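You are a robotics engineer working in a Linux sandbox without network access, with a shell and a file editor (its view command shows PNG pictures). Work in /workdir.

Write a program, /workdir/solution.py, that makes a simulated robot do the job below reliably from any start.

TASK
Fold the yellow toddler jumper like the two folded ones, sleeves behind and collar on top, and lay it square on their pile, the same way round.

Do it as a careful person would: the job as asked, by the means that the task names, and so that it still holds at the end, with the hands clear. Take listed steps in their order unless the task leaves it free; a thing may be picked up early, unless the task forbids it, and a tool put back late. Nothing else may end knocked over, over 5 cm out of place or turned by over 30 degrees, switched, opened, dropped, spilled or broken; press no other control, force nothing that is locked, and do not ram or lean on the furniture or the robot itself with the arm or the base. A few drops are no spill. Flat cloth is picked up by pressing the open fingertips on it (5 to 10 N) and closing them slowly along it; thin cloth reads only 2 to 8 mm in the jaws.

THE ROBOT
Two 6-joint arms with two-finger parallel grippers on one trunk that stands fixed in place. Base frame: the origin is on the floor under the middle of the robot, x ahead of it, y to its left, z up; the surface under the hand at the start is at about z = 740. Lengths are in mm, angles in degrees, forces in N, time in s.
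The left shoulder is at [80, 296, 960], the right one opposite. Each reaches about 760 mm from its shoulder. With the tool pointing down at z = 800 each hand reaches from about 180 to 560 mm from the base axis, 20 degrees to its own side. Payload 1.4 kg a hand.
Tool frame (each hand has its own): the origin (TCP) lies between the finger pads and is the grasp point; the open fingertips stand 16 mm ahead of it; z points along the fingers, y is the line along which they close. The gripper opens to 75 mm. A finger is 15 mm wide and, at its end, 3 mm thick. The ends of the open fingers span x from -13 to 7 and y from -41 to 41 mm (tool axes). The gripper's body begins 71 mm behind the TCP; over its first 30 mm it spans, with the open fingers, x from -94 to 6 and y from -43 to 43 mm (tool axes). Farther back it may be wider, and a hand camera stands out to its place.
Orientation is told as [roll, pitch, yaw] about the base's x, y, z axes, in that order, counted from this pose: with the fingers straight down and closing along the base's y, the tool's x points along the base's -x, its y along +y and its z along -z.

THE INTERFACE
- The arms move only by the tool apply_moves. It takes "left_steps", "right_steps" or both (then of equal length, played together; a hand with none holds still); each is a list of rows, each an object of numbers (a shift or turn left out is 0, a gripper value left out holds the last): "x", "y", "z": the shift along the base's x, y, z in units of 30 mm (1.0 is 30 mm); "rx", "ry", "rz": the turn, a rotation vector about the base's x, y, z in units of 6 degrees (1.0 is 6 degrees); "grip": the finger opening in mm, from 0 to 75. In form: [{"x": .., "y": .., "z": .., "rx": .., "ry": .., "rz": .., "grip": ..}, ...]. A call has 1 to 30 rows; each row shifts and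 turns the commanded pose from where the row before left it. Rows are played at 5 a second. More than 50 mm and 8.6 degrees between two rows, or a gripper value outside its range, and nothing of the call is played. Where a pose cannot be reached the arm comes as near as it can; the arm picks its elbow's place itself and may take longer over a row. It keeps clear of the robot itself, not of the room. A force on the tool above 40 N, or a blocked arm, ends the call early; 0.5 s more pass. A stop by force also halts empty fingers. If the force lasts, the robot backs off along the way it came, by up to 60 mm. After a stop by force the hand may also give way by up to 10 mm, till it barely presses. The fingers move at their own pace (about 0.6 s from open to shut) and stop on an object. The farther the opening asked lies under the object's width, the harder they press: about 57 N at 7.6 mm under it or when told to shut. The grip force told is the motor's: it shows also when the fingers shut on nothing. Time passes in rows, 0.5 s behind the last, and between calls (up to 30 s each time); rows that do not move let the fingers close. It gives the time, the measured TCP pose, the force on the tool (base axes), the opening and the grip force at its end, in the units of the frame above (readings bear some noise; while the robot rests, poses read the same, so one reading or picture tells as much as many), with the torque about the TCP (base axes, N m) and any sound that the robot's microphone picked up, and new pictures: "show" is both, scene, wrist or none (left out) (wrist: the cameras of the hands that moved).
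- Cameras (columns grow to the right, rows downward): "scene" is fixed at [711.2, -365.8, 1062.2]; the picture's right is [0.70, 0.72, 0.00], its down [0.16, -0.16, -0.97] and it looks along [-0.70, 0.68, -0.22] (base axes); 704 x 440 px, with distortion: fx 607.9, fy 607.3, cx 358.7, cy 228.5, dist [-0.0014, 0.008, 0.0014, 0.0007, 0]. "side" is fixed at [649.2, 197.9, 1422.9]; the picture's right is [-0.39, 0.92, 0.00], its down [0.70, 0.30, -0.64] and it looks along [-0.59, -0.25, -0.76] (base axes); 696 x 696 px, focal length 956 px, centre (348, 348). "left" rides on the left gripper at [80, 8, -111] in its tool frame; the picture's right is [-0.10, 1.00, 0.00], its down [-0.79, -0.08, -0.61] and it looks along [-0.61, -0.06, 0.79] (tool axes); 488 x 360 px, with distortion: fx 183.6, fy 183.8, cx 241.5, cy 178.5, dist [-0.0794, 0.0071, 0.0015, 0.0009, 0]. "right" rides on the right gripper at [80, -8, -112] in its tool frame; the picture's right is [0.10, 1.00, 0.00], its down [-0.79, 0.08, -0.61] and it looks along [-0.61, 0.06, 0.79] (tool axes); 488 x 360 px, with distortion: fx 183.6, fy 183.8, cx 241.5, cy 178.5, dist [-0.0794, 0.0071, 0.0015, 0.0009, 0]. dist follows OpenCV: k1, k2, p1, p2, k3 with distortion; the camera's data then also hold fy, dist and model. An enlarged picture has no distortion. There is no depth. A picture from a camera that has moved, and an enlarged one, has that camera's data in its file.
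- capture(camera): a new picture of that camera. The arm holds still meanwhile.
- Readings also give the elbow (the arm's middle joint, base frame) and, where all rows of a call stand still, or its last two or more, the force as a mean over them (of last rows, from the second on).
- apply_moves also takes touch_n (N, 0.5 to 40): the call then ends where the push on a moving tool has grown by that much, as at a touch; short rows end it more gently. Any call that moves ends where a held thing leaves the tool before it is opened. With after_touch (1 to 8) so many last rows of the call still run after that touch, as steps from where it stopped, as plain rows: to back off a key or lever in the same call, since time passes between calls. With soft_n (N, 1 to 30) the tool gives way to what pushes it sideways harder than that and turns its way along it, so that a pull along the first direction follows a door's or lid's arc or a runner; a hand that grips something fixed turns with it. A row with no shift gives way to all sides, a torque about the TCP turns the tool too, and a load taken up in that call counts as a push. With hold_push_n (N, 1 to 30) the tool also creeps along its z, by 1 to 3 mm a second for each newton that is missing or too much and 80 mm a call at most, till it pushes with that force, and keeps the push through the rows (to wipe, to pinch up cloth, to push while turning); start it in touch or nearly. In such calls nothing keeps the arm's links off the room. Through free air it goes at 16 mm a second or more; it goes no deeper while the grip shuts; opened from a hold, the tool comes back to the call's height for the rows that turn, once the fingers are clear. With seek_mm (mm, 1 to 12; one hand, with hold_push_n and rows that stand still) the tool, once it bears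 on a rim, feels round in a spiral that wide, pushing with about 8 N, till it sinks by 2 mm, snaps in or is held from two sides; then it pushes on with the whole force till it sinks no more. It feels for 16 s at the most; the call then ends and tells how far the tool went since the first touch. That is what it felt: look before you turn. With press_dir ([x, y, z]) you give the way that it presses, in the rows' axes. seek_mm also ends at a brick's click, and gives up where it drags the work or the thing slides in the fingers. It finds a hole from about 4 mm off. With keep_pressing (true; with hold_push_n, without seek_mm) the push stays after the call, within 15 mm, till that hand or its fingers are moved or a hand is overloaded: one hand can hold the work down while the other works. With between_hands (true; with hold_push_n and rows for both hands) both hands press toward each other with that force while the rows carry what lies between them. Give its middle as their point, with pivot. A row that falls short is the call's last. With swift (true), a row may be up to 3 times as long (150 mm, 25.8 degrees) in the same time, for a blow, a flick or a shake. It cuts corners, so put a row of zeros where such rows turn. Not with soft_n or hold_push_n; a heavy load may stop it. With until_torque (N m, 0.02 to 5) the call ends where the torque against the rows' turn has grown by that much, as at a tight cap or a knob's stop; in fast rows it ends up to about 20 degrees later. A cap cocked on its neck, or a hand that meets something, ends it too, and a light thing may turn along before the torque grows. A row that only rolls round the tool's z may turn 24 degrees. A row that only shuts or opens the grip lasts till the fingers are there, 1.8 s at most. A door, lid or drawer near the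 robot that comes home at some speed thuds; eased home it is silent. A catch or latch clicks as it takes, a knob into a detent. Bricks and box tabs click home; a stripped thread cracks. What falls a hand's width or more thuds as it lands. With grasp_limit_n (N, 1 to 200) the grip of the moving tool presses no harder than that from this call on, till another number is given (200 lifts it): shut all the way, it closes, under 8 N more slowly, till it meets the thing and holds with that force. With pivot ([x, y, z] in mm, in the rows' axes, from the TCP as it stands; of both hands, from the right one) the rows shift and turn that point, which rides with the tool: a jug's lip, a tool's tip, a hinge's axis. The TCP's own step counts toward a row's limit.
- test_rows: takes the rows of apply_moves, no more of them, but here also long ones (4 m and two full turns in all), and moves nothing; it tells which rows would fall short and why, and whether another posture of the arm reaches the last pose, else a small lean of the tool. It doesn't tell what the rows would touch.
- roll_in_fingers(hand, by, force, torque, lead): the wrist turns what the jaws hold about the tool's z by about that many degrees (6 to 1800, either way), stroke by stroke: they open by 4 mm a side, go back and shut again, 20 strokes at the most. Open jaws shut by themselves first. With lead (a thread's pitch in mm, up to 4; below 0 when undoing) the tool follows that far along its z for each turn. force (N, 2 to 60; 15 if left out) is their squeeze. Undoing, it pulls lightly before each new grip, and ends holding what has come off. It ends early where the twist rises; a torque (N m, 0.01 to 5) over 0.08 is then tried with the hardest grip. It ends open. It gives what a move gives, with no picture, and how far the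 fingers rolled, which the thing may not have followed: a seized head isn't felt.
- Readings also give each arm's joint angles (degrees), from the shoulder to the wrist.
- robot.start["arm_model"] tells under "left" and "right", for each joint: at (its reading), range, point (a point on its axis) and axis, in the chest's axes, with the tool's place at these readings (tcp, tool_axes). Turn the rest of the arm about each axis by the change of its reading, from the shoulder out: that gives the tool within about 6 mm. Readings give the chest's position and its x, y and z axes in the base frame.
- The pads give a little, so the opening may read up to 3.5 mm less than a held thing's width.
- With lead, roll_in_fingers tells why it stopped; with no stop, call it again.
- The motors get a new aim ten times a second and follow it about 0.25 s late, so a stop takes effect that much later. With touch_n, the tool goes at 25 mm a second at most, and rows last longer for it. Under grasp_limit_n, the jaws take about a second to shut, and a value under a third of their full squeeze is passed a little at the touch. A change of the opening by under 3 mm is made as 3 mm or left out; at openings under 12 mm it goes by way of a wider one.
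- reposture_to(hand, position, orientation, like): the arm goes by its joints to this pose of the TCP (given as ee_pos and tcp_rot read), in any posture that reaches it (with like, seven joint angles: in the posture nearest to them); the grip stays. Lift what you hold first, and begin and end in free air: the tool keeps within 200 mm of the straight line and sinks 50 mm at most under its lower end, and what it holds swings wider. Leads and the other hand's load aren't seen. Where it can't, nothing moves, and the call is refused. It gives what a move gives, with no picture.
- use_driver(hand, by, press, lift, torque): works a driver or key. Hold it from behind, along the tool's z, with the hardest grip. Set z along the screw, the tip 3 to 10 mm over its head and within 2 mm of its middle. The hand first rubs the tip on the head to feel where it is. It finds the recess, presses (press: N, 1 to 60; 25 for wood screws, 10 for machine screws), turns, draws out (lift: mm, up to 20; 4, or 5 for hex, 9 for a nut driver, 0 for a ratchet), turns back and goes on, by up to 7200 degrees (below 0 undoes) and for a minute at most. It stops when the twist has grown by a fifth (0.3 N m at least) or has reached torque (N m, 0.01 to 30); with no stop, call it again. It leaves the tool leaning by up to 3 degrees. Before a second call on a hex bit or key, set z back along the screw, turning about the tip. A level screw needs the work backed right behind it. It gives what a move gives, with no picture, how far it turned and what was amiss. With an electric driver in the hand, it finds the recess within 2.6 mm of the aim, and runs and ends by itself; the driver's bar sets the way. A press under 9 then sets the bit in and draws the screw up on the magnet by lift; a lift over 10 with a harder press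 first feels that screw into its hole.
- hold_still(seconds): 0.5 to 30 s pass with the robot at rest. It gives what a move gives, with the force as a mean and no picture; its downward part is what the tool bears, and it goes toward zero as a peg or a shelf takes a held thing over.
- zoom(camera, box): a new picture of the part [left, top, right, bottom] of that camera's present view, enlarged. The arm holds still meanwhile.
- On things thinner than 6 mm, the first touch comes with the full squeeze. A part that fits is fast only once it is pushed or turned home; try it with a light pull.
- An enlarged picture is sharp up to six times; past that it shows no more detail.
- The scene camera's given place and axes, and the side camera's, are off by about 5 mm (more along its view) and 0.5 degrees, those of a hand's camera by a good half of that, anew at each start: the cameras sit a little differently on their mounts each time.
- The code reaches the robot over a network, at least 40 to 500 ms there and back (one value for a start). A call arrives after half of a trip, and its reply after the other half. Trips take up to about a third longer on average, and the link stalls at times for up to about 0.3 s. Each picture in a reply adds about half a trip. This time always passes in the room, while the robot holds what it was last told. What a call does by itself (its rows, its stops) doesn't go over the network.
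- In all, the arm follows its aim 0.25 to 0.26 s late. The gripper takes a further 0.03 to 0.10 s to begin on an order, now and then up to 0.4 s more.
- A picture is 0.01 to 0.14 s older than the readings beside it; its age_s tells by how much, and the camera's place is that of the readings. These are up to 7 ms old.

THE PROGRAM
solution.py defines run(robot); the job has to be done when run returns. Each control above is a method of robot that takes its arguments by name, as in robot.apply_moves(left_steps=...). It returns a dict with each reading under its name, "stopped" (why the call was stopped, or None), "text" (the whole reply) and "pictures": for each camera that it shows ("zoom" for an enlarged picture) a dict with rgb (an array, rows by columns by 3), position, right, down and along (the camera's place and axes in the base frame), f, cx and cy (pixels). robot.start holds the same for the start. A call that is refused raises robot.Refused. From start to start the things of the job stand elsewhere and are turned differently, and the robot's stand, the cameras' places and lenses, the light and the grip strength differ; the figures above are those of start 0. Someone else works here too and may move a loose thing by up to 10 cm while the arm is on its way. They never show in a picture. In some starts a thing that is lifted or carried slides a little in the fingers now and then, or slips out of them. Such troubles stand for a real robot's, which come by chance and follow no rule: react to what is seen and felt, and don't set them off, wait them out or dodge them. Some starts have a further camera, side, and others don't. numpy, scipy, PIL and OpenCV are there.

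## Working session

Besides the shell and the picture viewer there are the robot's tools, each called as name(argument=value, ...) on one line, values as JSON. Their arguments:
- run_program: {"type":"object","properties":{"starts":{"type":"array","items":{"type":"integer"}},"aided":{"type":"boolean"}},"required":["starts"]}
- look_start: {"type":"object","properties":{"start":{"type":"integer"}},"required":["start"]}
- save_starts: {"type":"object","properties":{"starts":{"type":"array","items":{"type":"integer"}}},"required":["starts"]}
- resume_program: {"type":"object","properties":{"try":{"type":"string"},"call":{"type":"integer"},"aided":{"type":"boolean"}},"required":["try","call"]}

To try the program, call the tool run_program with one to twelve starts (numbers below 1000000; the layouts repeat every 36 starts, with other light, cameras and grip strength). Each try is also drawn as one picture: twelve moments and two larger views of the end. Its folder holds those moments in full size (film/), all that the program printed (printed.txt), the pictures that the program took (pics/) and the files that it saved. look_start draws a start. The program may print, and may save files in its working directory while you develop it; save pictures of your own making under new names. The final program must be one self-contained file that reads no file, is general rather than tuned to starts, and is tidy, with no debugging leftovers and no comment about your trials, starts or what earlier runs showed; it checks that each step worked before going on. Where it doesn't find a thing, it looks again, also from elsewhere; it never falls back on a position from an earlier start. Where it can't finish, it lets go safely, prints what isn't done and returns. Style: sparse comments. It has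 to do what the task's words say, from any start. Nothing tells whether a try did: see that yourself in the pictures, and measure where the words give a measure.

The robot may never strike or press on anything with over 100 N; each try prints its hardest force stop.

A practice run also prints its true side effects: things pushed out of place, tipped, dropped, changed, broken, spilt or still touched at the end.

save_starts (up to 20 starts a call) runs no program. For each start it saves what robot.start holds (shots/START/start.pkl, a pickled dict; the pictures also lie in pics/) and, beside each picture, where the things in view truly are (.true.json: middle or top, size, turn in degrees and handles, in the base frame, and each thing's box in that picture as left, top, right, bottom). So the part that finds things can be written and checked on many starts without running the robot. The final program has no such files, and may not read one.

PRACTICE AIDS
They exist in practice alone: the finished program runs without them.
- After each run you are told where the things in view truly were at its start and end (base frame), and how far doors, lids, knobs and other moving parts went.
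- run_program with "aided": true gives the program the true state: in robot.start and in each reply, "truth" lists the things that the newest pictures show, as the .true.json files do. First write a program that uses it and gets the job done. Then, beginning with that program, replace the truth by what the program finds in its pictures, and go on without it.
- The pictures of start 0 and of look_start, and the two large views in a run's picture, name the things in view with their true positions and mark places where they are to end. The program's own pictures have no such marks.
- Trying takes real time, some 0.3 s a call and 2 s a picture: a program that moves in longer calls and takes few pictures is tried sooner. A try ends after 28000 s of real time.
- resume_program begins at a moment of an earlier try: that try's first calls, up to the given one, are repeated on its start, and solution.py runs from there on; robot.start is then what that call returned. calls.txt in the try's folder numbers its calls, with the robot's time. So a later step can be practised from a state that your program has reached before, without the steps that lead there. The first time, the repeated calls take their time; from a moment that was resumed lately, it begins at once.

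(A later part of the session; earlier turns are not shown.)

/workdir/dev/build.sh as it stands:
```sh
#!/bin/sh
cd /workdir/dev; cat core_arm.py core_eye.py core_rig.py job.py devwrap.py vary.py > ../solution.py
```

```bash
cd /workdir/dev; cat core_arm.py core_eye.py
```

```text
from contextlib import suppress

import numpy as np
import cv2
from scipy import ndimage
from scipy.optimize import least_squares
from scipy.spatial import cKDTree
from scipy.spatial.transform import Rotation

SIDE = {'left': 1, 'right': -1}
X, Y, Z = np.eye(3)
TIP = np.array([-3.0, 0.0, 16.0])                      # middle of the fingertips, tool frame
STIFFNESS = np.array([80, 80, 80, 10, 10, 10]) * 1e3   # joints, N mm per radian


def vec(*a):
    return np.array(a, float)


def unit(v):
    return v / np.linalg.norm(v)


def expm(v):
    return cv2.Rodrigues(np.asarray(v, float))[0]


def logm(R):
    return Rotation.from_matrix(R).as_rotvec()


def turn(axis, degrees):
    return expm(np.radians(degrees) * unit(np.asarray(axis, float)))


def rpy(roll, pitch, yaw):
    return turn(Z, yaw) @ turn(Y, pitch) @ turn(X, roll) @ np.diag([-1.0, 1.0, -1.0])


class Arm:
    """Kinematics of one arm. A pose is (place of the fingertips, tool axes)."""
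    JOINTS = [0, 1, 3, 4, 5, 6]

    def __init__(self, model, chest):
        pick = lambda key: np.array(model[key], float)[self.JOINTS]
        self.q0, self.limits = np.radians(pick('at')), np.radians(pick('range'))
        self.points = pick('point') + chest
        self.axes = np.array([unit(a) for a in pick('axis')])
        u, _, v = np.linalg.svd(np.array(model['tool_axes']).T)
        self.R0 = u @ v
        self.tip0 = np.array(model['tcp']) + chest + self.R0 @ TIP
        base, shoulder, elbow, bend, swing, roll = self.points
        wrist = roll + self.axes[5] * ((swing - roll) @ self.axes[5])
        self.wrist = self.R0.T @ (wrist - self.tip0)
        self.shoulder = complex(np.hypot(*(shoulder - base)[:2]), (shoulder - base)[2])
        self.links = np.linalg.norm([elbow - shoulder, bend - elbow, wrist - bend], axis=1)
        self.errors = np.zeros(15)    # of the joints, of the camera's place and axes, and of the arm's place
        self.angles0 = self.angles(self.tip0, self.R0)
        self.signs = np.sign(self.angles(*self.forward(self.q0 + 0.01)[:2]) - self.angles0)

    def forward(self, q):
        """Pose at these joint angles, with each joint's place and axis."""
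        R, t, points, axes = np.eye(3), np.zeros(3), [], []
        for p, a, dq in zip(self.points, self.axes, q - self.q0):
            points.append(R @ p + t)
            axes.append(R @ a)
            E = expm(a * dq)
            R, t = R @ E, R @ (p - E @ p) + t
        return R @ self.tip0 + t, R @ self.R0, np.array(points), np.array(axes)

    def angles(self, tip, R):
        d = tip + R @ self.wrist - self.points[0]
        out = unit(vec(d[0], d[1], 0))
        rise = np.arctan2(R[2, 2], R[:, 2] @ out)
        a, b, c = self.links
        span = complex(d @ out, d[2]) - c * np.exp(1j * rise) - self.shoulder
        cos = (abs(span) ** 2 - a * a - b * b) / (2 * a * b)
        if abs(cos) > 1:
            return None
        elbow = np.arccos(cos)
        upper = np.angle(span) + np.arctan2(b * np.sin(elbow), a + b * cos)
        normal = np.cos(rise) * Z - np.sin(rise) * out
        return vec(np.arctan2(d[1], d[0]), upper, elbow, upper - elbow - rise,
                   np.arcsin(R[:, 2] @ vec(-out[1], out[0], 0)), np.arctan2(R[:, 1] @ normal, -R[:, 0] @ normal))

    def inverse(self, tip, R):
        """Joint angles for a pose, or None if it lies too far off."""
        angles = self.angles(tip, R)
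        return None if angles is None else self.q0 + self.signs * (angles - self.angles0)

    def reaches(self, tip, R):
        out = unit((tip - self.points[0]) * (1, 1, 0))
        low, high = self.limits.T + self.errors[:6]
        return all(q is not None and ((q > low + 0.06) & (q < high - 0.06)).all()
                   for q in (self.inverse(tip - self.errors[12:] + k * out, R) for k in (0, 8)))

    def leaned(self, tip, R, axis=None):
        """The tool axes nearest to R, leaning away from the arm's base, that reach the tip."""
        if axis is None:
            axis = np.cross((tip - self.points[0]) * (1, 1, 0), Z)
        for degrees in range(80):
            lean = turn(axis, degrees) @ R
            if self.reaches(tip, lean):
                return lean
        raise Failed('a place is out of reach')

    def asked(self, tip, R):
        """The pose to ask for so that the hand truly comes to the one given."""
        q = self.inverse(tip - self.errors[12:], R)
        return (tip, R) if q is None else self.forward(q - self.errors[:6])[:2]

    def pressing(self, tip, R, force, offset=0):
        """The pose to ask for so that the soft joints press down with this force, that far off the tip."""
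        q = self.inverse(tip, R)
        if q is None:
            raise Failed('a place is out of reach')
        _, _, points, axes = self.forward(q)
        return self.forward(q - force * np.cross(axes, tip + offset - points)[:, 2] / STIFFNESS)[:2]

    def rows_between(self, a, b):
        """How many rows a step needs; a nearly straight elbow has to bend slowly."""
        elbows = np.degrees([q[2] for q in (self.angles(*a), self.angles(*b)) if q is not None] or [0])
        return int(max(apart(tcp(a), tcp(b), 48, 8.4), np.ptp(elbows) / 5 * (elbows.min() < 50))) + 1


class Failed(Exception):
    pass


TABLE = 740.0
CELL = 2.0
GRID = np.stack(np.meshgrid(np.arange(90, 820, CELL), np.arange(-820, 600, CELL), indexing='ij'), -1)
GRIPPER = np.array([(245, 141), (230, 141), (179, 224), (177, 245), (122, 259), (122, 312), (162, 337), (162, 360),
                    (323, 360), (338, 300), (338, 237), (303, 237), (295, 214)])    # in the right hand's picture
# Half the outline of the spread jumper: distance from the collar's top, distance from the middle line.
OUTLINE = np.array([(7, 0), (3, 26), (-5, 49), (8, 64), (21, 98), (40, 146), (50, 168), (65, 194), (87, 225),
                    (103, 245), (148, 288), (196, 334), (254, 385), (290, 354), (257, 297), (200, 211), (162, 152),
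                    (248, 152), (309, 141), (333, 136), (373, 132), (373, 0)], float)
RIM = np.vstack([np.linspace(a, b, int(np.linalg.norm(b - a)), endpoint=False) for a, b in zip(OUTLINE, OUTLINE[1:])])
RIM_OUT = np.gradient(RIM, axis=0)[:, ::-1] * (-1, 1)
RIM_OUT /= np.linalg.norm(RIM_OUT, axis=1)[:, None]
RIM_TREE = cKDTree(RIM)
ERROR_SIZES = np.r_[np.radians([1, 2.5, 3, 4, 3, 3]), [3] * 3, np.radians([0.35] * 3), 8, 8, 1]
CAMERA_SAG = np.r_[np.zeros(8), -2, 0, np.radians(-0.5), np.zeros(4)]


class Lie:
    """A frame on the table: s runs along the heading, w across it to the robot's left."""

    def __init__(self, x, y, heading):
        self.numbers, self.origin = vec(x, y, heading), vec(x, y)
        c, s = np.cos(np.radians(heading)), np.sin(np.radians(heading))
        self.axes = np.array([(c, s), np.sign(c) * vec(-s, c)])
        self.heading, self.yaw = heading, (heading + 90) % 180 - 90
        self.lean = -np.r_[self.axes[1], 0]    # turning about this takes a hand's body toward the robot

    def at(self, s, w, height=0.0):
        return np.r_[self.origin + vec(s, w) @ self.axes, TABLE + height]

    def slant(self, side):
        """Like lean, but the hand's body also goes a little to the left (1) or right (-1)."""
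        return self.lean - 0.5 * side * np.r_[self.axes[0], 0]

    def own(self, points):
        return (points[..., :2] - self.origin) @ self.axes.T

    def beyond(self, points):
        """How far points lie outside the outline of a jumper spread out in this frame."""
        own = self.own(points)
        own[..., 1] = abs(own[..., 1])
        distance, i = RIM_TREE.query(own)
        across = ((own - RIM[i]) * RIM_OUT[i]).sum(-1)
        return np.where(distance < 3, across, distance * np.sign(across))


BASE = Lie(0, 0, 0)


class View:
    """A hand camera's picture, sorted into the yellow jumper, the pink pile and the rest."""

    def __init__(self, state, hand, arm, white):
        picture = state['pictures'][hand]
        self.arm, self.place = arm, np.array(picture['position'], float)
        u, _, v = np.linalg.svd(np.c_[picture['right'], picture['down'], picture['along']])
        self.axes = u @ v
        self.lens = np.array([[picture['f'], 0, picture['cx']], [0, picture['fy'], picture['cy']], [0, 0, 1]])
        self.dist = np.array(picture['dist'], float)
        _, self.tool, points, axes = arm.forward(np.radians(state[hand + '_joint angles'])[arm.JOINTS])
        self.shifts, self.turns = np.cross(axes, self.place - points).T, axes.T

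        rgb = cv2.GaussianBlur(picture['rgb'].astype(np.float32), (0, 0), 0.9)
        corners = GRIPPER if hand == 'right' else GRIPPER * (-1, 1) + (478, 0)
        free = cv2.fillPoly(np.ones(rgb.shape[:2], np.uint8), [corners.astype(np.int32)], 0) > 0
        if hand not in white:
            colours = rgb[free]
            blue = colours[:, 2] / (colours.sum(1) + 30)
            white[hand] = np.median(colours[blue >= np.median(blue)], axis=0)
        r, g, b = np.moveaxis(rgb / white[hand], -1, 0)
        warm = 0.6 * r + 0.4 * g
        yellow = (warm - b) / (warm + b + 0.08) > 0.19
        pink = ((r - g) / (r + g + 0.08) > 0.06) & ~ndimage.binary_dilation(yellow, iterations=2)
        self.tints = {'jumper': warm - b, 'pile': r - g}
        self.masks = {'jumper': self.solid(yellow & free), 'pile': self.solid(pink & free)}
        self.known = free & (self.masks['jumper'] | self.masks['pile'] | (warm > 0.42))
        self.clear = ndimage.binary_erosion(free & (self.known | ndimage.binary_dilation(yellow | pink, iterations=3)), iterations=5)

    @staticmethod
    def solid(mask):
        """The mask without specks and without the holes that a print leaves."""
        for value, size in ((True, 150), (False, 2500)):
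            labels, _ = ndimage.label(mask == value)
            mask = mask ^ ((labels > 0) & (np.bincount(labels.ravel())[labels] < size))
        return mask

    def camera(self, errors):
        place = self.place + self.shifts @ errors[:6] + self.tool @ errors[6:9] + errors[12:]
        return place, expm(self.turns @ errors[:6] + self.tool @ errors[9:12]) @ self.axes

    def edge_rays(self, kind):
        """Rays, in the camera's axes, through the places where the thing's tint has faded by half."""
        mask = self.masks[kind]
        pixels = np.random.default_rng(0).permutation(np.argwhere(mask & ~ndimage.binary_erosion(mask) & self.clear))[::4]
        if not len(pixels):
            return np.zeros((0, 3))
        slope = np.dstack(np.gradient(ndimage.gaussian_filter(mask.astype(float), 2)))[tuple(pixels.T)]
        out = -slope / (np.linalg.norm(slope, axis=1, keepdims=True) + 1e-9)
        across = pixels[:, None] + np.linspace(-3, 5, 17)[:, None] * out[:, None]
        tint = ndimage.map_coordinates(self.tints[kind], across.T, order=1, mode='nearest')
        inner, outer = tint[:2].mean(0), tint[-2:].mean(0)
        share = np.clip((tint - outer) / np.maximum(inner - outer, 1e-3), 0, 1).mean(0)
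        pixels = pixels + (8.5 * share - 3.25)[:, None] * out
        flat = cv2.undistortPointsIter(pixels[:, None, ::-1].copy(), self.lens, self.dist, None, None, (3, 30, 1e-6))[:, 0]
        rays = np.c_[flat, np.ones(len(flat))]
        return rays[(rays @ self.axes[2]) / np.linalg.norm(rays, axis=1) < -0.45]

    def on_plane(self, rays, height, errors):
        place, axes = self.camera(errors)
        rays = rays @ axes.T
        return (place + rays * (TABLE + height - place[2]) / rays[:, 2:])[:, :2]

    def sample(self, image, z):
        """The image as seen on the grid at this height, and how steeply each cell is seen."""
        place, axes = self.camera(self.arm.errors)
        rays = np.dstack([GRID - place[:2], np.full(GRID.shape[:2], z - place[2])])
        local = rays @ axes
        flat = local[..., :2] / np.maximum(local[..., 2:], 1)
        r2 = (flat ** 2).sum(-1, keepdims=True)
        pixels = flat * (1 + self.dist[0] * r2 + self.dist[1] * r2 ** 2) * np.diag(self.lens)[:2] + self.lens[:2, 2]
        seen = cv2.remap(image.astype(np.float32), pixels.astype(np.float32), None, cv2.INTER_LINEAR)
        return seen, (r2[..., 0] < 4) * -rays[..., 2] / np.linalg.norm(rays, axis=-1)


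def top_view(views, kind, height):
    """The cells of the grid that the thing covers, each judged mostly by the views from right above it."""
    votes = np.zeros(GRID.shape[:2] + (2,))
    for view in views:
        seen, steep = view.sample(np.dstack([view.masks[kind], view.known]), TABLE + height)
        votes += seen * (steep > 0.3)[..., None] * steep[..., None] ** 10
    labels, count = ndimage.label(ndimage.binary_opening(votes[..., 0] > 0.5 * votes[..., 1] + 1e-9))
    if not count:
        return labels > 0
    return ndimage.binary_fill_holes(labels == 1 + np.bincount(labels.ravel())[1:].argmax())


def area(mask):
    return mask.sum() * CELL ** 2


def rim_of(mask):
    return GRID[mask & ~ndimage.binary_erosion(mask)]


def softened(misses, scale):
    return np.sign(misses) * np.sqrt(np.log1p((misses / scale) ** 2))


def fit_lie(points, lie, scales=(25, 8, 3)):
    for scale in scales:
        lie = Lie(*least_squares(lambda p: softened(Lie(*p).beyond(points), scale), lie.numbers,
                                 x_scale=(1, 1, 0.3), max_nfev=25).x)
    return lie


def calibrate(views, lie, arms):
    """Finds the arms' and cameras' errors from views of the spread jumper, whose outline is known."""
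    rays = [view.edge_rays('jumper') for view in views]
    errors_of = lambda p: dict(zip(arms, p[3:].reshape(len(arms), -1) * ERROR_SIZES + CAMERA_SAG))

    def misses(p):
        errors = errors_of(p)
        return Lie(*p[:3]).beyond(np.vstack([v.on_plane(r, 4, errors[v.arm]) for v, r in zip(views, rays)]))

    def cost(p, scale):
        tips = [arm.forward(arm.q0 + errors[:6])[0] - arm.tip0 for arm, errors in errors_of(p).items()]
        return np.r_[0.5 * softened(misses(p), scale), p[3:], np.ravel(tips) / 4]

    p = np.r_[lie.numbers, np.zeros(len(ERROR_SIZES) * len(arms))]
    for scale in (25, 10, 4, 2):
        p = least_squares(cost, p, args=(scale,), max_nfev=10).x
    for arm, errors in errors_of(p).items():
        arm.errors = errors
    # A shift of both arms alike does not show in the pictures, so the readings settle it.
    common = np.mean([arm.asked(vec(300, 0, TABLE), rpy(0, 0, 0))[0][0] - 300 for arm in arms])
    for arm in arms:
        arm.errors[12] += common
    return Lie(*p[:3] + (common, 0, 0)), np.median(abs(misses(p)))


def edge_points(views, kind, height):
    return np.vstack([np.zeros((0, 2))] + [v.on_plane(v.edge_rays(kind), height, v.arm.errors) for v in views])


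def fit_body(mask, heading):
    """The jumper's frame from its shoulders and its hem, and how badly they fit."""
    rough, rim = Lie(0, 0, heading), rim_of(mask)
    top, hem = np.percentile(rough.own(GRID[mask])[:, 0], (0.1, 99.5))
    s, w = rough.own(rim).T

    def misses(p):
        own = Lie(*p[:3]).own(rim[(s < top + 32) | (s > hem - 25)])
        own[:, 0] -= (p[3] - 373) * (own[:, 0] > 200)
        return BASE.beyond(own)
    p = np.r_[rough.at(top + 2, w[s < top + 20].mean())[:2], heading, hem - top]
    for scale in (8, 3):
        p = least_squares(lambda p: softened(misses(p), scale), p, x_scale=(1, 1, 0.3, 1), max_nfev=25).x
    return Lie(*p[:3]), max(np.median(abs(misses(p))), abs(p[3] - 365) / 8)


class Box:
    """The rectangle that fits a patch of the grid best."""

    def __init__(self, mask):
        points, rim = GRID[mask], rim_of(mask)
        corners = cv2.boxPoints(cv2.minAreaRect(points.astype(np.float32)))
        dx, dy = corners[1] - corners[0]
        yaw = (np.degrees(np.arctan2(dy, dx)) + 45) % 90 - 45
        first = np.r_[points.mean(0), yaw, 3.46 * Lie(0, 0, yaw).own(points).std(0)]
        p = least_squares(lambda p: softened(self.place(p).beyond(rim), 3), first).x
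        self.place(p + (0, 0, 0, CELL, CELL))
        self.sticks_out = self.beyond(rim).max()

    def place(self, numbers):
        self.centre, self.size = Lie(*numbers[:3]), numbers[3:]
        return self

    def beyond(self, points):
        return np.max(abs(self.centre.own(points)) - self.size / 2, axis=1)


def pile_in(views):
    """The pile's rectangle, if these views show the whole of it."""
    mask = top_view(views, 'pile', 40)
    box = Box(mask) if area(mask) > 15000 else None
    return box if box and abs(box.size - 172).max() < 18 else None
```

```bash
cd /workdir/dev; cat core_rig.py; cat vary.py; cat devwrap.py; cat rep.sh
```

```text
class Stopped(Failed):
    pass


class Dropped(Stopped):
    pass


def between(a, b, k):
    return a[0] + k * (b[0] - a[0]), expm(k * logm(b[1] @ a[1].T)) @ a[1]


def apart(a, b, step, degrees):
    return max(np.linalg.norm(b[0] - a[0]) / step, np.degrees(np.linalg.norm(logm(b[1] @ a[1].T))) / degrees)


def tcp(pose):
    return pose[0] - pose[1] @ TIP, pose[1]


def row_between(a, b, count=1):
    (p, R), (p1, R1) = tcp(a), tcp(b)
    step = np.r_[(p1 - p) / 30, np.degrees(logm(R1 @ R.T)) / 6] / count
    return dict(zip(('x', 'y', 'z', 'rx', 'ry', 'rz'), map(float, step)))


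class Rig:
    """Turns fingertip paths into rows and keeps track of what has been commanded."""

    def __init__(self, robot):
        self.robot, self.state, self.white = robot, robot.start, {}
        chest = np.array(robot.start['chest position'], float)
        self.arms = {h: Arm(robot.start['arm_model'][h], chest) for h in SIDE}
        self.aim, self.sent, self.trust = {}, {}, {}
        self.resync(SIDE, 100)

    def reading(self, hand):
        R = rpy(*self.state[hand + '_tcp_rot'])
        return np.array(self.state[hand + '_ee_pos'], float) + R @ TIP, R

    def pose(self, hand):
        read = self.reading(hand)
        return between(self.arms[hand].asked(*read), read, 2)

    def resync(self, hands, trust=1):
        """Takes the readings for the commanded poses; trust is how many later readings they are worth."""
        for h in hands:
            self.aim[h], self.sent[h], self.trust[h] = self.pose(h), self.reading(h), trust

    def holds(self, hand):
        return 0.8 < self.state[hand + '_grip_width'] < 25

    def possible(self, hand, pose, opening):
        row = dict(row_between(self.sent[hand], self.arms[hand].asked(*pose)), grip=float(opening))
        return 'hand would fall short' not in self.robot.test_rows(**{hand + '_steps': [row]})['text']

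    def play(self, frames, show=False, retries=2):
        """Plays frames of ({hand: pose}, opening or None), a row each unless that is too long."""
        rows, owners = {h: [] for h in frames[0][0]}, []
        for n, (poses, grip) in enumerate(frames):
            asked = {h: self.arms[h].asked(*poses[h]) for h in rows}
            count = max(self.arms[h].rows_between(self.sent[h], asked[h]) for h in rows)
            owners += [n] * count
            for h in rows:
                row = row_between(self.sent[h], asked[h], count)
                rows[h] += [row if grip is None else dict(row, grip=float(grip))] * count
                self.aim[h], self.sent[h] = poses[h], asked[h]
        for i in range(0, len(owners), 30):
            options = {h + '_steps': r[i:i + 30] for h, r in rows.items()}
            if show and i + 30 >= len(owners):
                options['show'] = 'wrist'
            try:
                self.state = self.robot.apply_moves(**options)
                why = self.state['stopped'] or 'out of reach' * ('out of reach' in self.state['text'])
            except self.robot.Refused as refusal:
                self.state, why = self.robot.hold_still(seconds=0.5), f'blocked: {refusal}'
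            if why:
                self.resync(rows)
                if 'blocked' not in why or not retries:
                    raise (Dropped if 'left the tool' in why else Stopped)(why)
                nearest = min(owners[i:i + 30], key=lambda n: max(apart(self.aim[h], frames[n][0][h], 6, 1) for h in rows))
                return self.play(frames[nearest:], show, retries - 1)

    def move(self, *stations, step=45, grip=None, show=False, lean=None, rest=0):
        """Leads the hands through stations of {hand: pose}, leaning them where the reach needs it."""
        frames, last = [], self.aim
        for poses in stations:
            count = int(max(apart(last[h], poses[h], step, 7.5) for h in poses)) + 1
            for i in range(1, count + 1):
                frame = {h: between(last[h], poses[h], i / count) for h in poses}
                frames.append(({h: (p, self.arms[h].leaned(p, R, lean)) for h, (p, R) in frame.items()}, grip))
            last = poses
        self.play(frames + frames[-1:] * rest, show)

    def look(self, *stations, grip=0, lean=None):
        views = []
        for poses in stations:
            with suppress(Stopped):
                self.move(poses, grip=grip, show=True, lean=lean, rest=2)
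                for h in poses:
                    views.append(View(self.state, h, self.arms[h], self.white))
                    self.trust[h] += 1
                    self.sent[h] = between(self.sent[h], self.reading(h), 1 / self.trust[h])
        return views

    def pinch(self, spots, opening, force, lean):
        """Presses the open fingertips on the cloth at {hand: pose}, closes them slowly and lifts a little."""
        def frame(lift, share, sway=0):
            poses = {}
            for h, (p, R) in spots.items():
                lowest = min((R @ vec(x, 0, 0))[2] for x in (-6, 8))
                poses[h] = self.arms[h].pressing(p + (lift - lowest) * Z + sway * R[:, 1], R, share * force)
            return poses
        self.move(raised(spots, 30), grip=opening, lean=lean)
        self.play([(frame(*a), opening) for a in ((16, 0), (9, 0), (5, 0), (2, 0), (0, 0.08), (0, 0.22), (0, 0.4), (0, 0.65), (0, 1))])
        with suppress(Dropped):
            self.play([(frame(0, 1, (-1) ** i), w) for i, w in enumerate([*np.linspace(opening, 13, 6)[1:], 0, 0, 0, 0])])
        with suppress(Dropped):
            self.play([(frame(*a), 0) for a in ((0, 0.5), (0, 0), (8, 0), (18, 0))])
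        return all(self.holds(h) for h in spots)

    def let_go(self, hands, opening, away):
        """Opens the fingers and draws back; the y of away counts toward each hand's own side."""
        self.play([({h: self.aim[h] for h in hands}, opening)] * 2)
        self.move({h: (self.aim[h][0] + away * (1, SIDE[h], 1), self.aim[h][1]) for h in hands}, step=30)

    def rise(self, hand, height, opening):
        """Lifts a hand to this height, slanting away from its shoulder if the robot's body is in the way."""
        for outward in (0, 20, 45):
            p, R = self.aim[hand]
            top, out = p + max(TABLE + height - p[2], 0) * Z, unit((p - self.arms[hand].points[0]) * (1, 1, 0))
            if outward > 20 or self.possible(hand, (top + (outward - 8) * out, R), opening):
                with suppress(Failed):
                    return self.move({hand: (top + outward * out, R)}, step=15, grip=opening)

    def set_down(self):
        """Lowers what the hands hold, opens them and lifts them clear."""
        low = TABLE + 90
        holding = [h for h in SIDE if self.holds(h) and self.aim[h][0][2] > low]
        with suppress(Failed):
            if holding:
                self.move({h: (np.r_[self.aim[h][0][:2], low], self.aim[h][1]) for h in holding}, step=25)
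        with suppress(Failed):
            self.play([(dict(self.aim), 36)] * 2)
        for h in SIDE:
            self.rise(h, 140, 36)


def raised(poses, height):
    return {h: (p + height * Z, R) for h, (p, R) in poses.items()}


def pair(frame, s, w, height, pitch=0, yaw=0, tilt=0):
    """Mirrored poses of both hands; yaw takes their cameras outward, tilt takes their bodies away from the robot."""
    return {h: (frame.at(s, g * w, height), turn(Z, frame.yaw) @ turn(Y, tilt) @ rpy(0, pitch, -g * yaw))
            for h, g in SIDE.items()}


def vary(start):
    plain = Job.look
    def look(self, *stations, **k):
        views = plain(self, *stations, **k)
        f = sys._getframe(1)
        if f.f_code.co_name == 'turn_in':
            L = f.f_locals
            fold = L['lie'].own(edge_points(views, 'jumper', 8)) * (1, L['side'])
            prof = [np.median(w) if len(w := fold[(abs(fold[:, 0] - s) < 12) & (fold[:, 1] > 40), 1]) else 0 for s in (80, 104, 128, 152, 176, 200, 224)]
            fold = fold[(abs(fold[:, 0] - max(L['s'] - 15, 80)) < 45) & (fold[:, 1] > 40), 1]
            note('held fold', len(fold), np.round(np.percentile(fold, 10), 1) if len(fold) else 0, np.round(prof).astype(int))
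        return views
    Job.look = look


import pickle, time, sys, traceback
class Proxy:
    """Development only: records every call."""
    def __init__(s, robot):
        s.r, s.start, s.log, s.Refused = robot, robot.start, [], getattr(robot, 'Refused', Exception)
        s.f = open('log.txt', 'w'); s.t0 = time.time(); s.rig = None; s.notes = []
    def say(s, *a):
        print(*a, file=s.f, flush=True)
    def where(s):
        f, names = sys._getframe(), []
        while f:
            if isinstance(f.f_locals.get('self'), Rig) and f.f_code.co_name[0] != '<': names.append(f.f_code.co_name)
            f = f.f_back
        if 'lies_square' in names: names = [n.replace('lies_square', 'check_pile') for n in names if n != 'lay_on_pile']
        return [n for n in names[::-1] if n not in ('do', 'wrapped', 'fold_sides', 'play', 'move', 'until', 'lead', 'refit', 'sleeves_are_in', 'is_turned_over', 'sides_are_in', 'is_halved', 'is_picked_up')] or ['do']
    def __getattr__(s, name):
        def call(**kw):
            path = s.where(); tag = '/'.join(path)
            if hasattr(s.r, 'fake'): s.r.path = path
            res = getattr(s.r, name)(**kw)
            if name == 'test_rows':
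                s.say('test', res['text'][:200]); return res
            s.log.append((tag, dict(res, job=dict(errors={h: a.errors.copy() for h, a in s.rig.arms.items()}, white=dict(s.rig.white), aim=dict(s.rig.aim), sent=dict(s.rig.sent))), {h: a.errors.copy() for h, a in s.rig.arms.items()}))
            s.say('#%d' % len(s.log), tag, name, 't=%s' % res.get('clock'), 'real %.0f' % (time.time() - s.t0), res.get('stopped') or '')
            if tag.endswith(('check_pile/look', 'survey/look')):
                for t in res.get('truth') or []:
                    if t['name'].startswith('yellow'): s.say('TRUTH', {k: t.get(k) for k in ('centre', 'corners', 'top_z', 'neck', 'lies_open')})
            if name == 'apply_moves':
                for h in SIDE:
                    if h + '_steps' in kw:
                        R = rpy(*res[h + '_tcp_rot']); p = np.array(res[h + '_ee_pos']) + R @ TIP
                        s.say('   ', h[0], len(kw[h + '_steps']), 'tip', p.round(1), res[h + '_tcp_rot'], 'err', (p - s.rig.sent[h][0]).round(1), 'F', res[h + '_ft_force'], 'w', res[h + '_grip_width'], res[h + '_grasp_force'])
                for l in res['text'].split('\n'):
                    if not l.startswith(('clock', 'left_', 'right_', 'chest', 'left joints', 'right joints', 'stopped', 'stops so far')): s.say('    |', l[:300])
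            return res
        return call
    def save(s):
        pickle.dump((s.start, s.log), open('log.pkl', 'wb'))

def note(*a):
    PROXY.say('NOTE', *a)

SCENES = [[711, -366, 1062], [642, -620, 1166], [608, -524, 1111], [142, -741, 1112], [494, -621, 1182], [115, -643, 1067], [-109, -534, 1092], [719, -826, 1125], [384, -579, 1184], [41, -667, 1175], [154, -673, 1063], [551, -481, 1088], [687, -478, 1086], [463, -688, 1037], [-75, -1009, 1226], [298, -719, 1091], [764, 475, 1090], [732, 392, 1181], [-43, -678, 1039], [801, -473, 1170], [-16, -846, 1263], [794, 468, 1098], [762, 362, 1145], [410, -720, 1056], [204, -632, 1103], [35, -686, 1169], [202, -637, 1162], [-261, 385, 1167], [740, -450, 1052], [713, -528, 1061], [710, -488, 1026], [-132, -865, 1094], [337, -627, 1102], [248, -1030, 1124], [130, -706, 1064], [-43, -619, 1129]]

def show(b):
    return b and 'middle %s yaw %.1f size %.0f x %.0f out %.0f' % (b.centre.origin.round(), b.centre.yaw, *b.size, b.sticks_out)
def watch(cls, name, before=None, after=None):
    f = getattr(cls, name)
    def wrapped(self, *a, **k):
        if before: before(self, *a, **k)
        try: out = f(self, *a, **k)
        except Exception as e:
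            if not hasattr(e, 'told'): e.told = note('STOP', name, repr(e)[:110])
            raise
        if after: after(self, out, *a, **k)
        return out
    wrapped.__name__ = name
    setattr(cls, name, wrapped)
watch(Rig, '__init__', after=lambda j, o, *a: setattr(PROXY, 'rig', j))
watch(Job, 'refit', after=lambda j, o, *a: note('widths', [[int(j.edge(h, s)) for s in (40, 100, 160, 200, 260, 310, 345)] for h in SIDE]))
watch(Job, 'pinch', after=lambda j, o, spots, *a: note('pinch', int(not o), [j.state[h + '_grip_width'] for h in spots]))
watch(Job, 'turn_in', lambda j, h, s, edge, *a: note('turn in', h, np.r_[s, edge].round()))
watch(Job, 'swing_cuff', lambda j, h: note('cuff', h, np.hstack(j.bump(h)).round()))
watch(Job, 'fold_in_half', lambda j: note('strip', show(Box(j.mask))))
watch(Job, 'find_jumper', after=lambda j, o: note('jumper', j.lie.numbers.round(1), [np.degrees(a.errors[:6]).round(1) for a in j.arms.values()]))
watch(Job, 'find_pile', after=lambda j, o: note('pile', show(j.pile)))
watch(Job, 'clamp_fold', lambda j: note('packet', show(Box(j.mask))), lambda j, o: note('clamp', j.state['right_grip_width']))
watch(Box, '__init__', after=lambda b, o, m: globals().update(LAST=b))
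watch(Job, 'lies_square', after=lambda j, o: note('on pile', show(LAST), 'off', (LAST.centre.origin - j.pile.centre.origin).round()))
watch(Job, 'possible', after=lambda j, o, h, pose, w: o or note('impossible', w))
for name in ('take', 'approach', 'sleeves_in', 'turn_over', 'sides_in', 'carry_to_pile', 'lay_on_pile', 'pat_flat'): watch(Job, name)
real_run = run
def run(robot):
    global PROXY
    PROXY = robot = Proxy(robot)
    vary(int(np.argmin(np.linalg.norm(np.array(SCENES) - np.array(robot.start['pictures']['scene']['position']), axis=1))))
    try:
        real_run(robot)
    except Exception as e:
        tb = traceback.extract_tb(e.__traceback__)
        note('FAILED', repr(e)[:150], [(t.name, t.lineno) for t in tb[1:]])
        print('FAILED', len(robot.log), repr(e)[:90], [t.name for t in tb[2:]])
    finally:
        robot.save()
#!/bin/bash
# rep.sh RUN starts
N=$1; S=$2
python3 tv.py $N $S survey:2 230 1.4 7 c; cp ../v/a.png ../v/b.png
python3 tv.py $N $S survey:3 220 1.35 7 c; cp ../v/a.png ../v/c.png
python3 tv.py $N $S check_pile 150 0.92
for s in ${S//,/ }; do echo $s $(grep "NOTE" ../runs/${N}_start$s/log.txt | grep "variant\|held fold\|widths\|turn in\|pinch\|cuff\|packet\|clamp\|on pile\|STOP\|NOTE end\|FAIL" | sed 's/NOTE //; s/{.*//; s/pinch /p/; s/widths //; s/turn in //; s/, /,/g; s/middle //' | tail -n +1 | awk '!(/^\[\[/ && !seen++)' | tr '\n' ';' | cut -c1-760); done
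```

```bash
cd /workdir/dev; sed -i "s/tag.endswith(('check_pile\/look', 'survey\/look'))/('check_pile\/look' in tag or 'survey\/look' in tag)/; s/'do', 'wrapped', 'fold_sides'/'do', 'wrapped', 'fold_sides'/" devwrap.py; sed -i "s/def look(self, \*stations, \*\*k):/def do(self, *stations, **k):/; s/Job.look = look/Job.look = do/" vary.py; ./build.sh; V=1 timeout 500 python3 fake.py 0 2>&1 | tail -20; cat t41.py
```

```text
NOTE pinch 0 [4, 4]
NOTE widths [[138, 162, 188, 176, 150, 140, 136], [137, 161, 185, 175, 147, 139, 133]]
NOTE pinch 0 [4, 4]
NOTE widths [[149, 179, 203, 199, 176, 156, 132], [149, 181, 203, 201, 177, 157, 133]]
NOTE turn in left [180. 208.]
NOTE pinch 0 [4]
NOTE held fold 25 188.2 [166 174 188 194 199 192 181]
NOTE turn in right [180. 207.]
NOTE pinch 0 [4]
NOTE held fold 26 186.9 [166 176 186 194 201 193 185]
NOTE widths [[91, 89, 89, 89, 89, 89, 89], [92, 91, 90, 90, 90, 91, 91]]
NOTE strip middle [443.   3.] yaw 12.1 size 357 x 181 out 9
NOTE pinch 0 [4, 4]
NOTE pile middle [ 303. -453.] yaw 0.1 size 172 x 172 out 1
NOTE packet middle [553.  26.] yaw 12.1 size 189 x 182 out 1
NOTE clamp 4
NOTE on pile middle [ 308. -453.] yaw 0.1 size 190 x 184 out 1 off [5. 0.]
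start 0
The jumper lies folded on the pile.
  time 230 calls 94
import sys,re,numpy as np
from sheet import load
n=sys.argv[1]
for s in sys.argv[2].split(','):
    st,log=load(f'{n}_start{s}'); y=p=None
    for t,r,e in log:
        for th in r.get('truth') or []:
            if th['name'].startswith('yellow'): y=th
            if th['name'].startswith('folded') and th['centre'][2]>770: p=th
    if s==sys.argv[2].split(',')[0] and len(sys.argv)>3: print(y,p)
    c=np.array(y['corners'])[:,:2]-p['centre'][:2]; e=[c[1]-c[0],c[2]-c[1]]; e.sort(key=lambda v:abs(v[1]))
    print(s,'size %.0f x %.0f'%tuple(np.linalg.norm(v) for v in e),'yaw %.0f'%np.degrees(np.arctan(e[0][1]/e[0][0])),'mid',c.mean(0).round(),'x %.0f..%.0f y %.0f..%.0f'%(c[:,0].min(),c[:,0].max(),c[:,1].min(),c[:,1].max()),'top',y['top_z'],'neck',(np.array(y['neck'][:2])-p['centre'][:2]))
```

run_program(starts=[165,166,167,168,169,170,173,174,175,177,178,179], aided=true)

```text
start 165: the program ran to its end; ended at 243 s after 112 calls; force stops 0; side effects: none; picture: runs/036_start165/film.png
truly, at the start (base frame, mm): yellow toddler jumper middle [463.0, 50.0, 742.0], its own corners (two of the hem, then the upper outer ends) [[362.0, 403.0, 746.0], [362.0, -303.0, 746.0], [605.0, -114.0, 741.0], [605.0, 214.0, 741.0]], the middle of its top edge [646.0, 50.0, 742.0], 100% lying open; folded toddler jumper middle [402.0, -454.0, 778.0], turned -89.0 degrees; folded toddler jumper middle [396.0, -446.0, 753.0], turned -91.0 degrees
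truly, at the end (base frame, mm): yellow toddler jumper middle [378.0, -455.0, 804.0], its own corners (two of the hem, then the upper outer ends) [[422.0, -403.0, 797.0], [383.0, -531.0, 808.0], [456.0, -512.0, 806.0], [449.0, -406.0, 797.0]], the middle of its top edge [483.0, -467.0, 797.0], 24% lying open; folded toddler jumper middle [402.0, -454.0, 778.0], turned -89.0 degrees; folded toddler jumper middle [396.0, -446.0, 753.0], turned -91.0 degrees; green muslin middle [458.0, -751.0, 758.0], its own corners [[446.0, -753.0, 741.0], [420.0, -832.0, 741.0], [526.0, -805.0, 741.0], [557.0, -673.0, 741.0]], 29% lying open
The jumper lies folded on the pile.

start 166: the program ran to its end; ended at 253 s after 112 calls; force stops 0; side effects: none; picture: runs/036_start166/film.png
truly, at the start (base frame, mm): yellow toddler jumper middle [413.0, -50.0, 742.0], its own corners (two of the hem, then the upper outer ends) [[312.0, 303.0, 746.0], [312.0, -403.0, 746.0], [555.0, -215.0, 741.0], [555.0, 114.0, 741.0]], the middle of its top edge [596.0, -50.0, 742.0], 100% lying open; folded toddler jumper middle [352.0, -554.0, 778.0], turned -89.0 degrees; folded toddler jumper middle [346.0, -547.0, 753.0], turned -91.0 degrees
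truly, at the end (base frame, mm): yellow toddler jumper middle [330.0, -557.0, 804.0], its own corners (two of the hem, then the upper outer ends) [[376.0, -526.0, 798.0], [355.0, -630.0, 805.0], [405.0, -608.0, 802.0], [395.0, -521.0, 797.0]], the middle of its top edge [431.0, -561.0, 797.0], 23% lying open; folded toddler jumper middle [352.0, -554.0, 778.0], turned -89.0 degrees; folded toddler jumper middle [346.0, -547.0, 753.0], turned -91.0 degrees; green muslin middle [408.0, -851.0, 758.0], its own corners [[396.0, -854.0, 741.0], [370.0, -932.0, 741.0], [476.0, -905.0, 741.0], [507.0, -773.0, 741.0]], 29% lying open
The jumper lies folded on the pile.

start 167: the program ran to its end; ended at 263 s after 120 calls; force stops 0; side effects: none; picture: runs/036_start167/film.png
truly, at the start (base frame, mm): yellow toddler jumper middle [363.0, -50.0, 742.0], its own corners (two of the hem, then the upper outer ends) [[262.0, 303.0, 746.0], [262.0, -403.0, 746.0], [505.0, -214.0, 741.0], [505.0, 114.0, 741.0]], the middle of its top edge [546.0, -50.0, 742.0], 100% lying open; folded toddler jumper middle [302.0, -554.0, 778.0], turned -89.0 degrees; folded toddler jumper middle [296.0, -547.0, 753.0], turned -91.0 degrees
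truly, at the end (base frame, mm): yellow toddler jumper middle [281.0, -551.0, 803.0], its own corners (two of the hem, then the upper outer ends) [[298.0, -479.0, 805.0], [316.0, -619.0, 805.0], [350.0, -590.0, 798.0], [359.0, -514.0, 802.0]], the middle of its top edge [384.0, -556.0, 797.0], 23% lying open; folded toddler jumper middle [302.0, -554.0, 778.0], turned -89.0 degrees; folded toddler jumper middle [296.0, -547.0, 753.0], turned -91.0 degrees; green muslin middle [358.0, -851.0, 758.0], its own corners [[346.0, -854.0, 741.0], [320.0, -932.0, 741.0], [426.0, -905.0, 741.0], [457.0, -773.0, 741.0]], 29% lying open
The jumper lies folded on the pile.

start 168: the program ran to its end; ended at 256 s after 112 calls; force stops 0; side effects: none; picture: runs/036_start168/film.png
truly, at the start (base frame, mm): yellow toddler jumper middle [413.0, 0.0, 742.0], its own corners (two of the hem, then the upper outer ends) [[312.0, 353.0, 746.0], [312.0, -353.0, 746.0], [555.0, -165.0, 741.0], [555.0, 164.0, 741.0]], the middle of its top edge [596.0, 0.0, 742.0], 100% lying open; folded toddler jumper middle [352.0, -504.0, 778.0], turned -89.0 degrees; folded toddler jumper middle [346.0, -497.0, 753.0], turned -91.0 degrees
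truly, at the end (base frame, mm): yellow toddler jumper middle [334.0, -502.0, 803.0], its own corners (two of the hem, then the upper outer ends) [[352.0, -459.0, 796.0], [367.0, -569.0, 805.0], [421.0, -554.0, 804.0], [407.0, -434.0, 803.0]], the middle of its top edge [444.0, -491.0, 791.0], 25% lying open; folded toddler jumper middle [352.0, -504.0, 778.0], turned -89.0 degrees; folded toddler jumper middle [346.0, -497.0, 753.0], turned -91.0 degrees; green muslin middle [408.0, -801.0, 758.0], its own corners [[396.0, -804.0, 741.0], [370.0, -882.0, 741.0], [476.0, -855.0, 741.0], [507.0, -723.0, 741.0]], 29% lying open
The jumper lies folded on the pile.

start 169: the program ran to its end; ended at 263 s after 116 calls; force stops 0; side effects: none; picture: runs/036_start169/film.png
truly, at the start (base frame, mm): yellow toddler jumper middle [363.0, -100.0, 742.0], its own corners (two of the hem, then the upper outer ends) [[262.0, 253.0, 746.0], [262.0, -453.0, 746.0], [505.0, -264.0, 741.0], [505.0, 64.0, 741.0]], the middle of its top edge [546.0, -100.0, 742.0], 100% lying open; folded toddler jumper middle [302.0, -604.0, 778.0], turned -89.0 degrees; folded toddler jumper middle [296.0, -597.0, 753.0], turned -91.0 degrees
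truly, at the end (base frame, mm): yellow toddler jumper middle [286.0, -601.0, 803.0], its own corners (two of the hem, then the upper outer ends) [[280.0, -513.0, 803.0], [314.0, -634.0, 799.0], [366.0, -652.0, 802.0], [354.0, -548.0, 799.0]], the middle of its top edge [390.0, -603.0, 795.0], 24% lying open; folded toddler jumper middle [302.0, -604.0, 778.0], turned -89.0 degrees; green muslin middle [358.0, -901.0, 758.0], its own corners [[346.0, -904.0, 741.0], [320.0, -982.0, 741.0], [426.0, -955.0, 741.0], [457.0, -823.0, 741.0]], 29% lying open
clamp_fold was cut short: the fingers did not shut evenly on the fold
The jumper lies folded on the pile.

start 170: the program ran to its end; ended at 283 s after 115 calls; force stops 0; side effects: none; picture: runs/036_start170/film.png
truly, at the start (base frame, mm): yellow toddler jumper middle [463.0, -50.0, 742.0], its own corners (two of the hem, then the upper outer ends) [[362.0, 303.0, 746.0], [362.0, -403.0, 746.0], [605.0, -215.0, 741.0], [605.0, 114.0, 741.0]], the middle of its top edge [646.0, -50.0, 742.0], 100% lying open
truly, at the end (base frame, mm): yellow toddler jumper middle [384.0, -557.0, 804.0], its own corners (two of the hem, then the upper outer ends) [[380.0, -460.0, 805.0], [434.0, -594.0, 801.0], [447.0, -615.0, 802.0], [459.0, -511.0, 800.0]], the middle of its top edge [483.0, -567.0, 799.0], 24% lying open; folded toddler jumper middle [402.0, -554.0, 778.0], turned -89.0 degrees; folded toddler jumper middle [396.0, -547.0, 753.0], turned -91.0 degrees; green muslin middle [458.0, -851.0, 758.0], its own corners [[446.0, -854.0, 741.0], [420.0, -932.0, 741.0], [526.0, -905.0, 741.0], [557.0, -773.0, 741.0]], 29% lying open
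clamp_fold was cut short: the fingers did not shut evenly on the fold
The jumper lies folded on the pile.

start 173: the program ran to its end; ended at 224 s after 101 calls; force stops 0; side effects: none; picture: runs/036_start173/film.png
truly, at the start (base frame, mm): yellow toddler jumper middle [413.0, -50.0, 742.0], its own corners (two of the hem, then the upper outer ends) [[312.0, 303.0, 746.0], [312.0, -403.0, 746.0], [555.0, -215.0, 741.0], [555.0, 114.0, 741.0]], the middle of its top edge [596.0, -50.0, 742.0], 100% lying open; folded toddler jumper middle [352.0, -554.0, 778.0], turned -89.0 degrees; folded toddler jumper middle [346.0, -547.0, 753.0], turned -91.0 degrees
truly, at the end (base frame, mm): yellow toddler jumper middle [333.0, -553.0, 804.0], its own corners (two of the hem, then the upper outer ends) [[349.0, -476.0, 805.0], [385.0, -592.0, 797.0], [419.0, -611.0, 803.0], [393.0, -508.0, 800.0]], the middle of its top edge [427.0, -544.0, 799.0], 23% lying open; folded toddler jumper middle [352.0, -554.0, 778.0], turned -89.0 degrees; folded toddler jumper middle [346.0, -547.0, 753.0], turned -91.0 degrees; green muslin middle [408.0, -851.0, 758.0], its own corners [[396.0, -854.0, 741.0], [370.0, -932.0, 741.0], [476.0, -905.0, 741.0], [507.0, -773.0, 741.0]], 29% lying open
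The jumper lies folded on the pile.

start 174: the program ran to its end; ended at 242 s after 112 calls; force stops 0; side effects: none; picture: runs/036_start174/film.png
truly, at the start (base frame, mm): yellow toddler jumper middle [363.0, -50.0, 742.0], its own corners (two of the hem, then the upper outer ends) [[262.0, 303.0, 746.0], [262.0, -403.0, 746.0], [505.0, -214.0, 741.0], [505.0, 114.0, 741.0]], the middle of its top edge [546.0, -50.0, 742.0], 100% lying open; folded toddler jumper middle [302.0, -554.0, 778.0], turned -89.0 degrees; folded toddler jumper middle [296.0, -547.0, 753.0], turned -91.0 degrees
truly, at the end (base frame, mm): yellow toddler jumper middle [282.0, -553.0, 804.0], its own corners (two of the hem, then the upper outer ends) [[328.0, -488.0, 803.0], [254.0, -630.0, 807.0], [317.0, -648.0, 792.0], [359.0, -503.0, 797.0]], the middle of its top edge [386.0, -562.0, 796.0], 24% lying open; folded toddler jumper middle [302.0, -554.0, 778.0], turned -89.0 degrees; folded toddler jumper middle [296.0, -547.0, 753.0], turned -91.0 degrees; green muslin middle [358.0, -851.0, 758.0], its own corners [[346.0, -854.0, 741.0], [320.0, -932.0, 741.0], [426.0, -905.0, 741.0], [457.0, -773.0, 741.0]], 29% lying open
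The jumper lies folded on the pile.

start 175: the program ran to its end; ended at 278 s after 122 calls; force stops 0; side effects: none; picture: runs/036_start175/film.png
truly, at the start (base frame, mm): yellow toddler jumper middle [363.0, 50.0, 742.0], its own corners (two of the hem, then the upper outer ends) [[262.0, 403.0, 746.0], [262.0, -303.0, 746.0], [505.0, -114.0, 741.0], [505.0, 214.0, 741.0]], the middle of its top edge [546.0, 50.0, 742.0], 100% lying open; folded toddler jumper middle [302.0, -454.0, 778.0], turned -89.0 degrees
truly, at the end (base frame, mm): yellow toddler jumper middle [283.0, -455.0, 804.0], its own corners (two of the hem, then the upper outer ends) [[329.0, -401.0, 800.0], [327.0, -529.0, 801.0], [334.0, -534.0, 799.0], [346.0, -398.0, 801.0]], the middle of its top edge [382.0, -454.0, 799.0], 23% lying open; folded toddler jumper middle [301.0, -454.0, 778.0], turned -89.0 degrees; folded toddler jumper middle [296.0, -447.0, 753.0], turned -91.0 degrees; green muslin middle [358.0, -751.0, 758.0], its own corners [[346.0, -754.0, 741.0], [320.0, -832.0, 741.0], [426.0, -805.0, 741.0], [457.0, -673.0, 741.0]], 29% lying open
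The jumper lies folded on the pile.

start 177: the program ran to its end; ended at 269 s after 126 calls; force stops 0; side effects: none; picture: runs/036_start177/film.png
truly, at the start (base frame, mm): yellow toddler jumper middle [413.0, -50.0, 742.0], its own corners (two of the hem, then the upper outer ends) [[312.0, 303.0, 746.0], [312.0, -403.0, 746.0], [555.0, -215.0, 741.0], [555.0, 114.0, 741.0]], the middle of its top edge [596.0, -50.0, 742.0], 100% lying open; folded toddler jumper middle [352.0, -554.0, 778.0], turned -89.0 degrees; folded toddler jumper middle [346.0, -547.0, 753.0], turned -91.0 degrees
truly, at the end (base frame, mm): yellow toddler jumper middle [333.0, -557.0, 804.0], its own corners (two of the hem, then the upper outer ends) [[366.0, -487.0, 808.0], [366.0, -592.0, 802.0], [395.0, -637.0, 794.0], [418.0, -515.0, 800.0]], the middle of its top edge [442.0, -567.0, 792.0], 24% lying open; folded toddler jumper middle [352.0, -554.0, 778.0], turned -89.0 degrees; folded toddler jumper middle [346.0, -547.0, 753.0], turned -91.0 degrees; green muslin middle [408.0, -851.0, 758.0], its own corners [[396.0, -854.0, 741.0], [370.0, -932.0, 741.0], [476.0, -905.0, 741.0], [507.0, -773.0, 741.0]], 29% lying open
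clamp_fold was cut short: the fingers did not shut evenly on the fold
The jumper lies folded on the pile.

start 178: the program ran to its end; ended at 297 s after 112 calls; force stops 0; side effects: none; picture: runs/036_start178/film.png
truly, at the start (base frame, mm): yellow toddler jumper middle [363.0, -50.0, 742.0], its own corners (two of the hem, then the upper outer ends) [[262.0, 303.0, 746.0], [262.0, -403.0, 746.0], [505.0, -214.0, 741.0], [505.0, 114.0, 741.0]], the middle of its top edge [546.0, -50.0, 742.0], 100% lying open; folded toddler jumper middle [302.0, -554.0, 778.0], turned -89.0 degrees; folded toddler jumper middle [296.0, -547.0, 753.0], turned -91.0 degrees
truly, at the end (base frame, mm): yellow toddler jumper middle [286.0, -555.0, 803.0], its own corners (two of the hem, then the upper outer ends) [[316.0, -496.0, 802.0], [280.0, -657.0, 800.0], [362.0, -606.0, 797.0], [368.0, -500.0, 797.0]], the middle of its top edge [390.0, -562.0, 794.0], 25% lying open; folded toddler jumper middle [302.0, -554.0, 778.0], turned -89.0 degrees; folded toddler jumper middle [296.0, -547.0, 753.0], turned -91.0 degrees; green muslin middle [358.0, -851.0, 758.0], its own corners [[346.0, -854.0, 741.0], [320.0, -932.0, 741.0], [426.0, -905.0, 741.0], [457.0, -773.0, 741.0]], 29% lying open
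The jumper lies folded on the pile.

start 179: the program ran to its end; ended at 236 s after 102 calls; force stops 0; side effects: none; picture: runs/036_start179/film.png
truly, at the start (base frame, mm): yellow toddler jumper middle [363.0, -50.0, 742.0], its own corners (two of the hem, then the upper outer ends) [[262.0, 303.0, 746.0], [262.0, -403.0, 746.0], [505.0, -214.0, 741.0], [505.0, 114.0, 741.0]], the middle of its top edge [546.0, -50.0, 742.0], 100% lying open; folded toddler jumper middle [302.0, -554.0, 778.0], turned -89.0 degrees; folded toddler jumper middle [296.0, -547.0, 753.0], turned -91.0 degrees
truly, at the end (base frame, mm): yellow toddler jumper middle [281.0, -552.0, 803.0], its own corners (two of the hem, then the upper outer ends) [[331.0, -522.0, 797.0], [330.0, -592.0, 797.0], [357.0, -614.0, 805.0], [340.0, -512.0, 800.0]], the middle of its top edge [378.0, -547.0, 798.0], 24% lying open; folded toddler jumper middle [302.0, -554.0, 778.0], turned -89.0 degrees; folded toddler jumper middle [296.0, -547.0, 753.0], turned -91.0 degrees; green muslin middle [358.0, -851.0, 758.0], its own corners [[346.0, -854.0, 741.0], [320.0, -932.0, 741.0], [426.0, -905.0, 741.0], [457.0, -773.0, 741.0]], 29% lying open
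The jumper lies folded on the pile.
```

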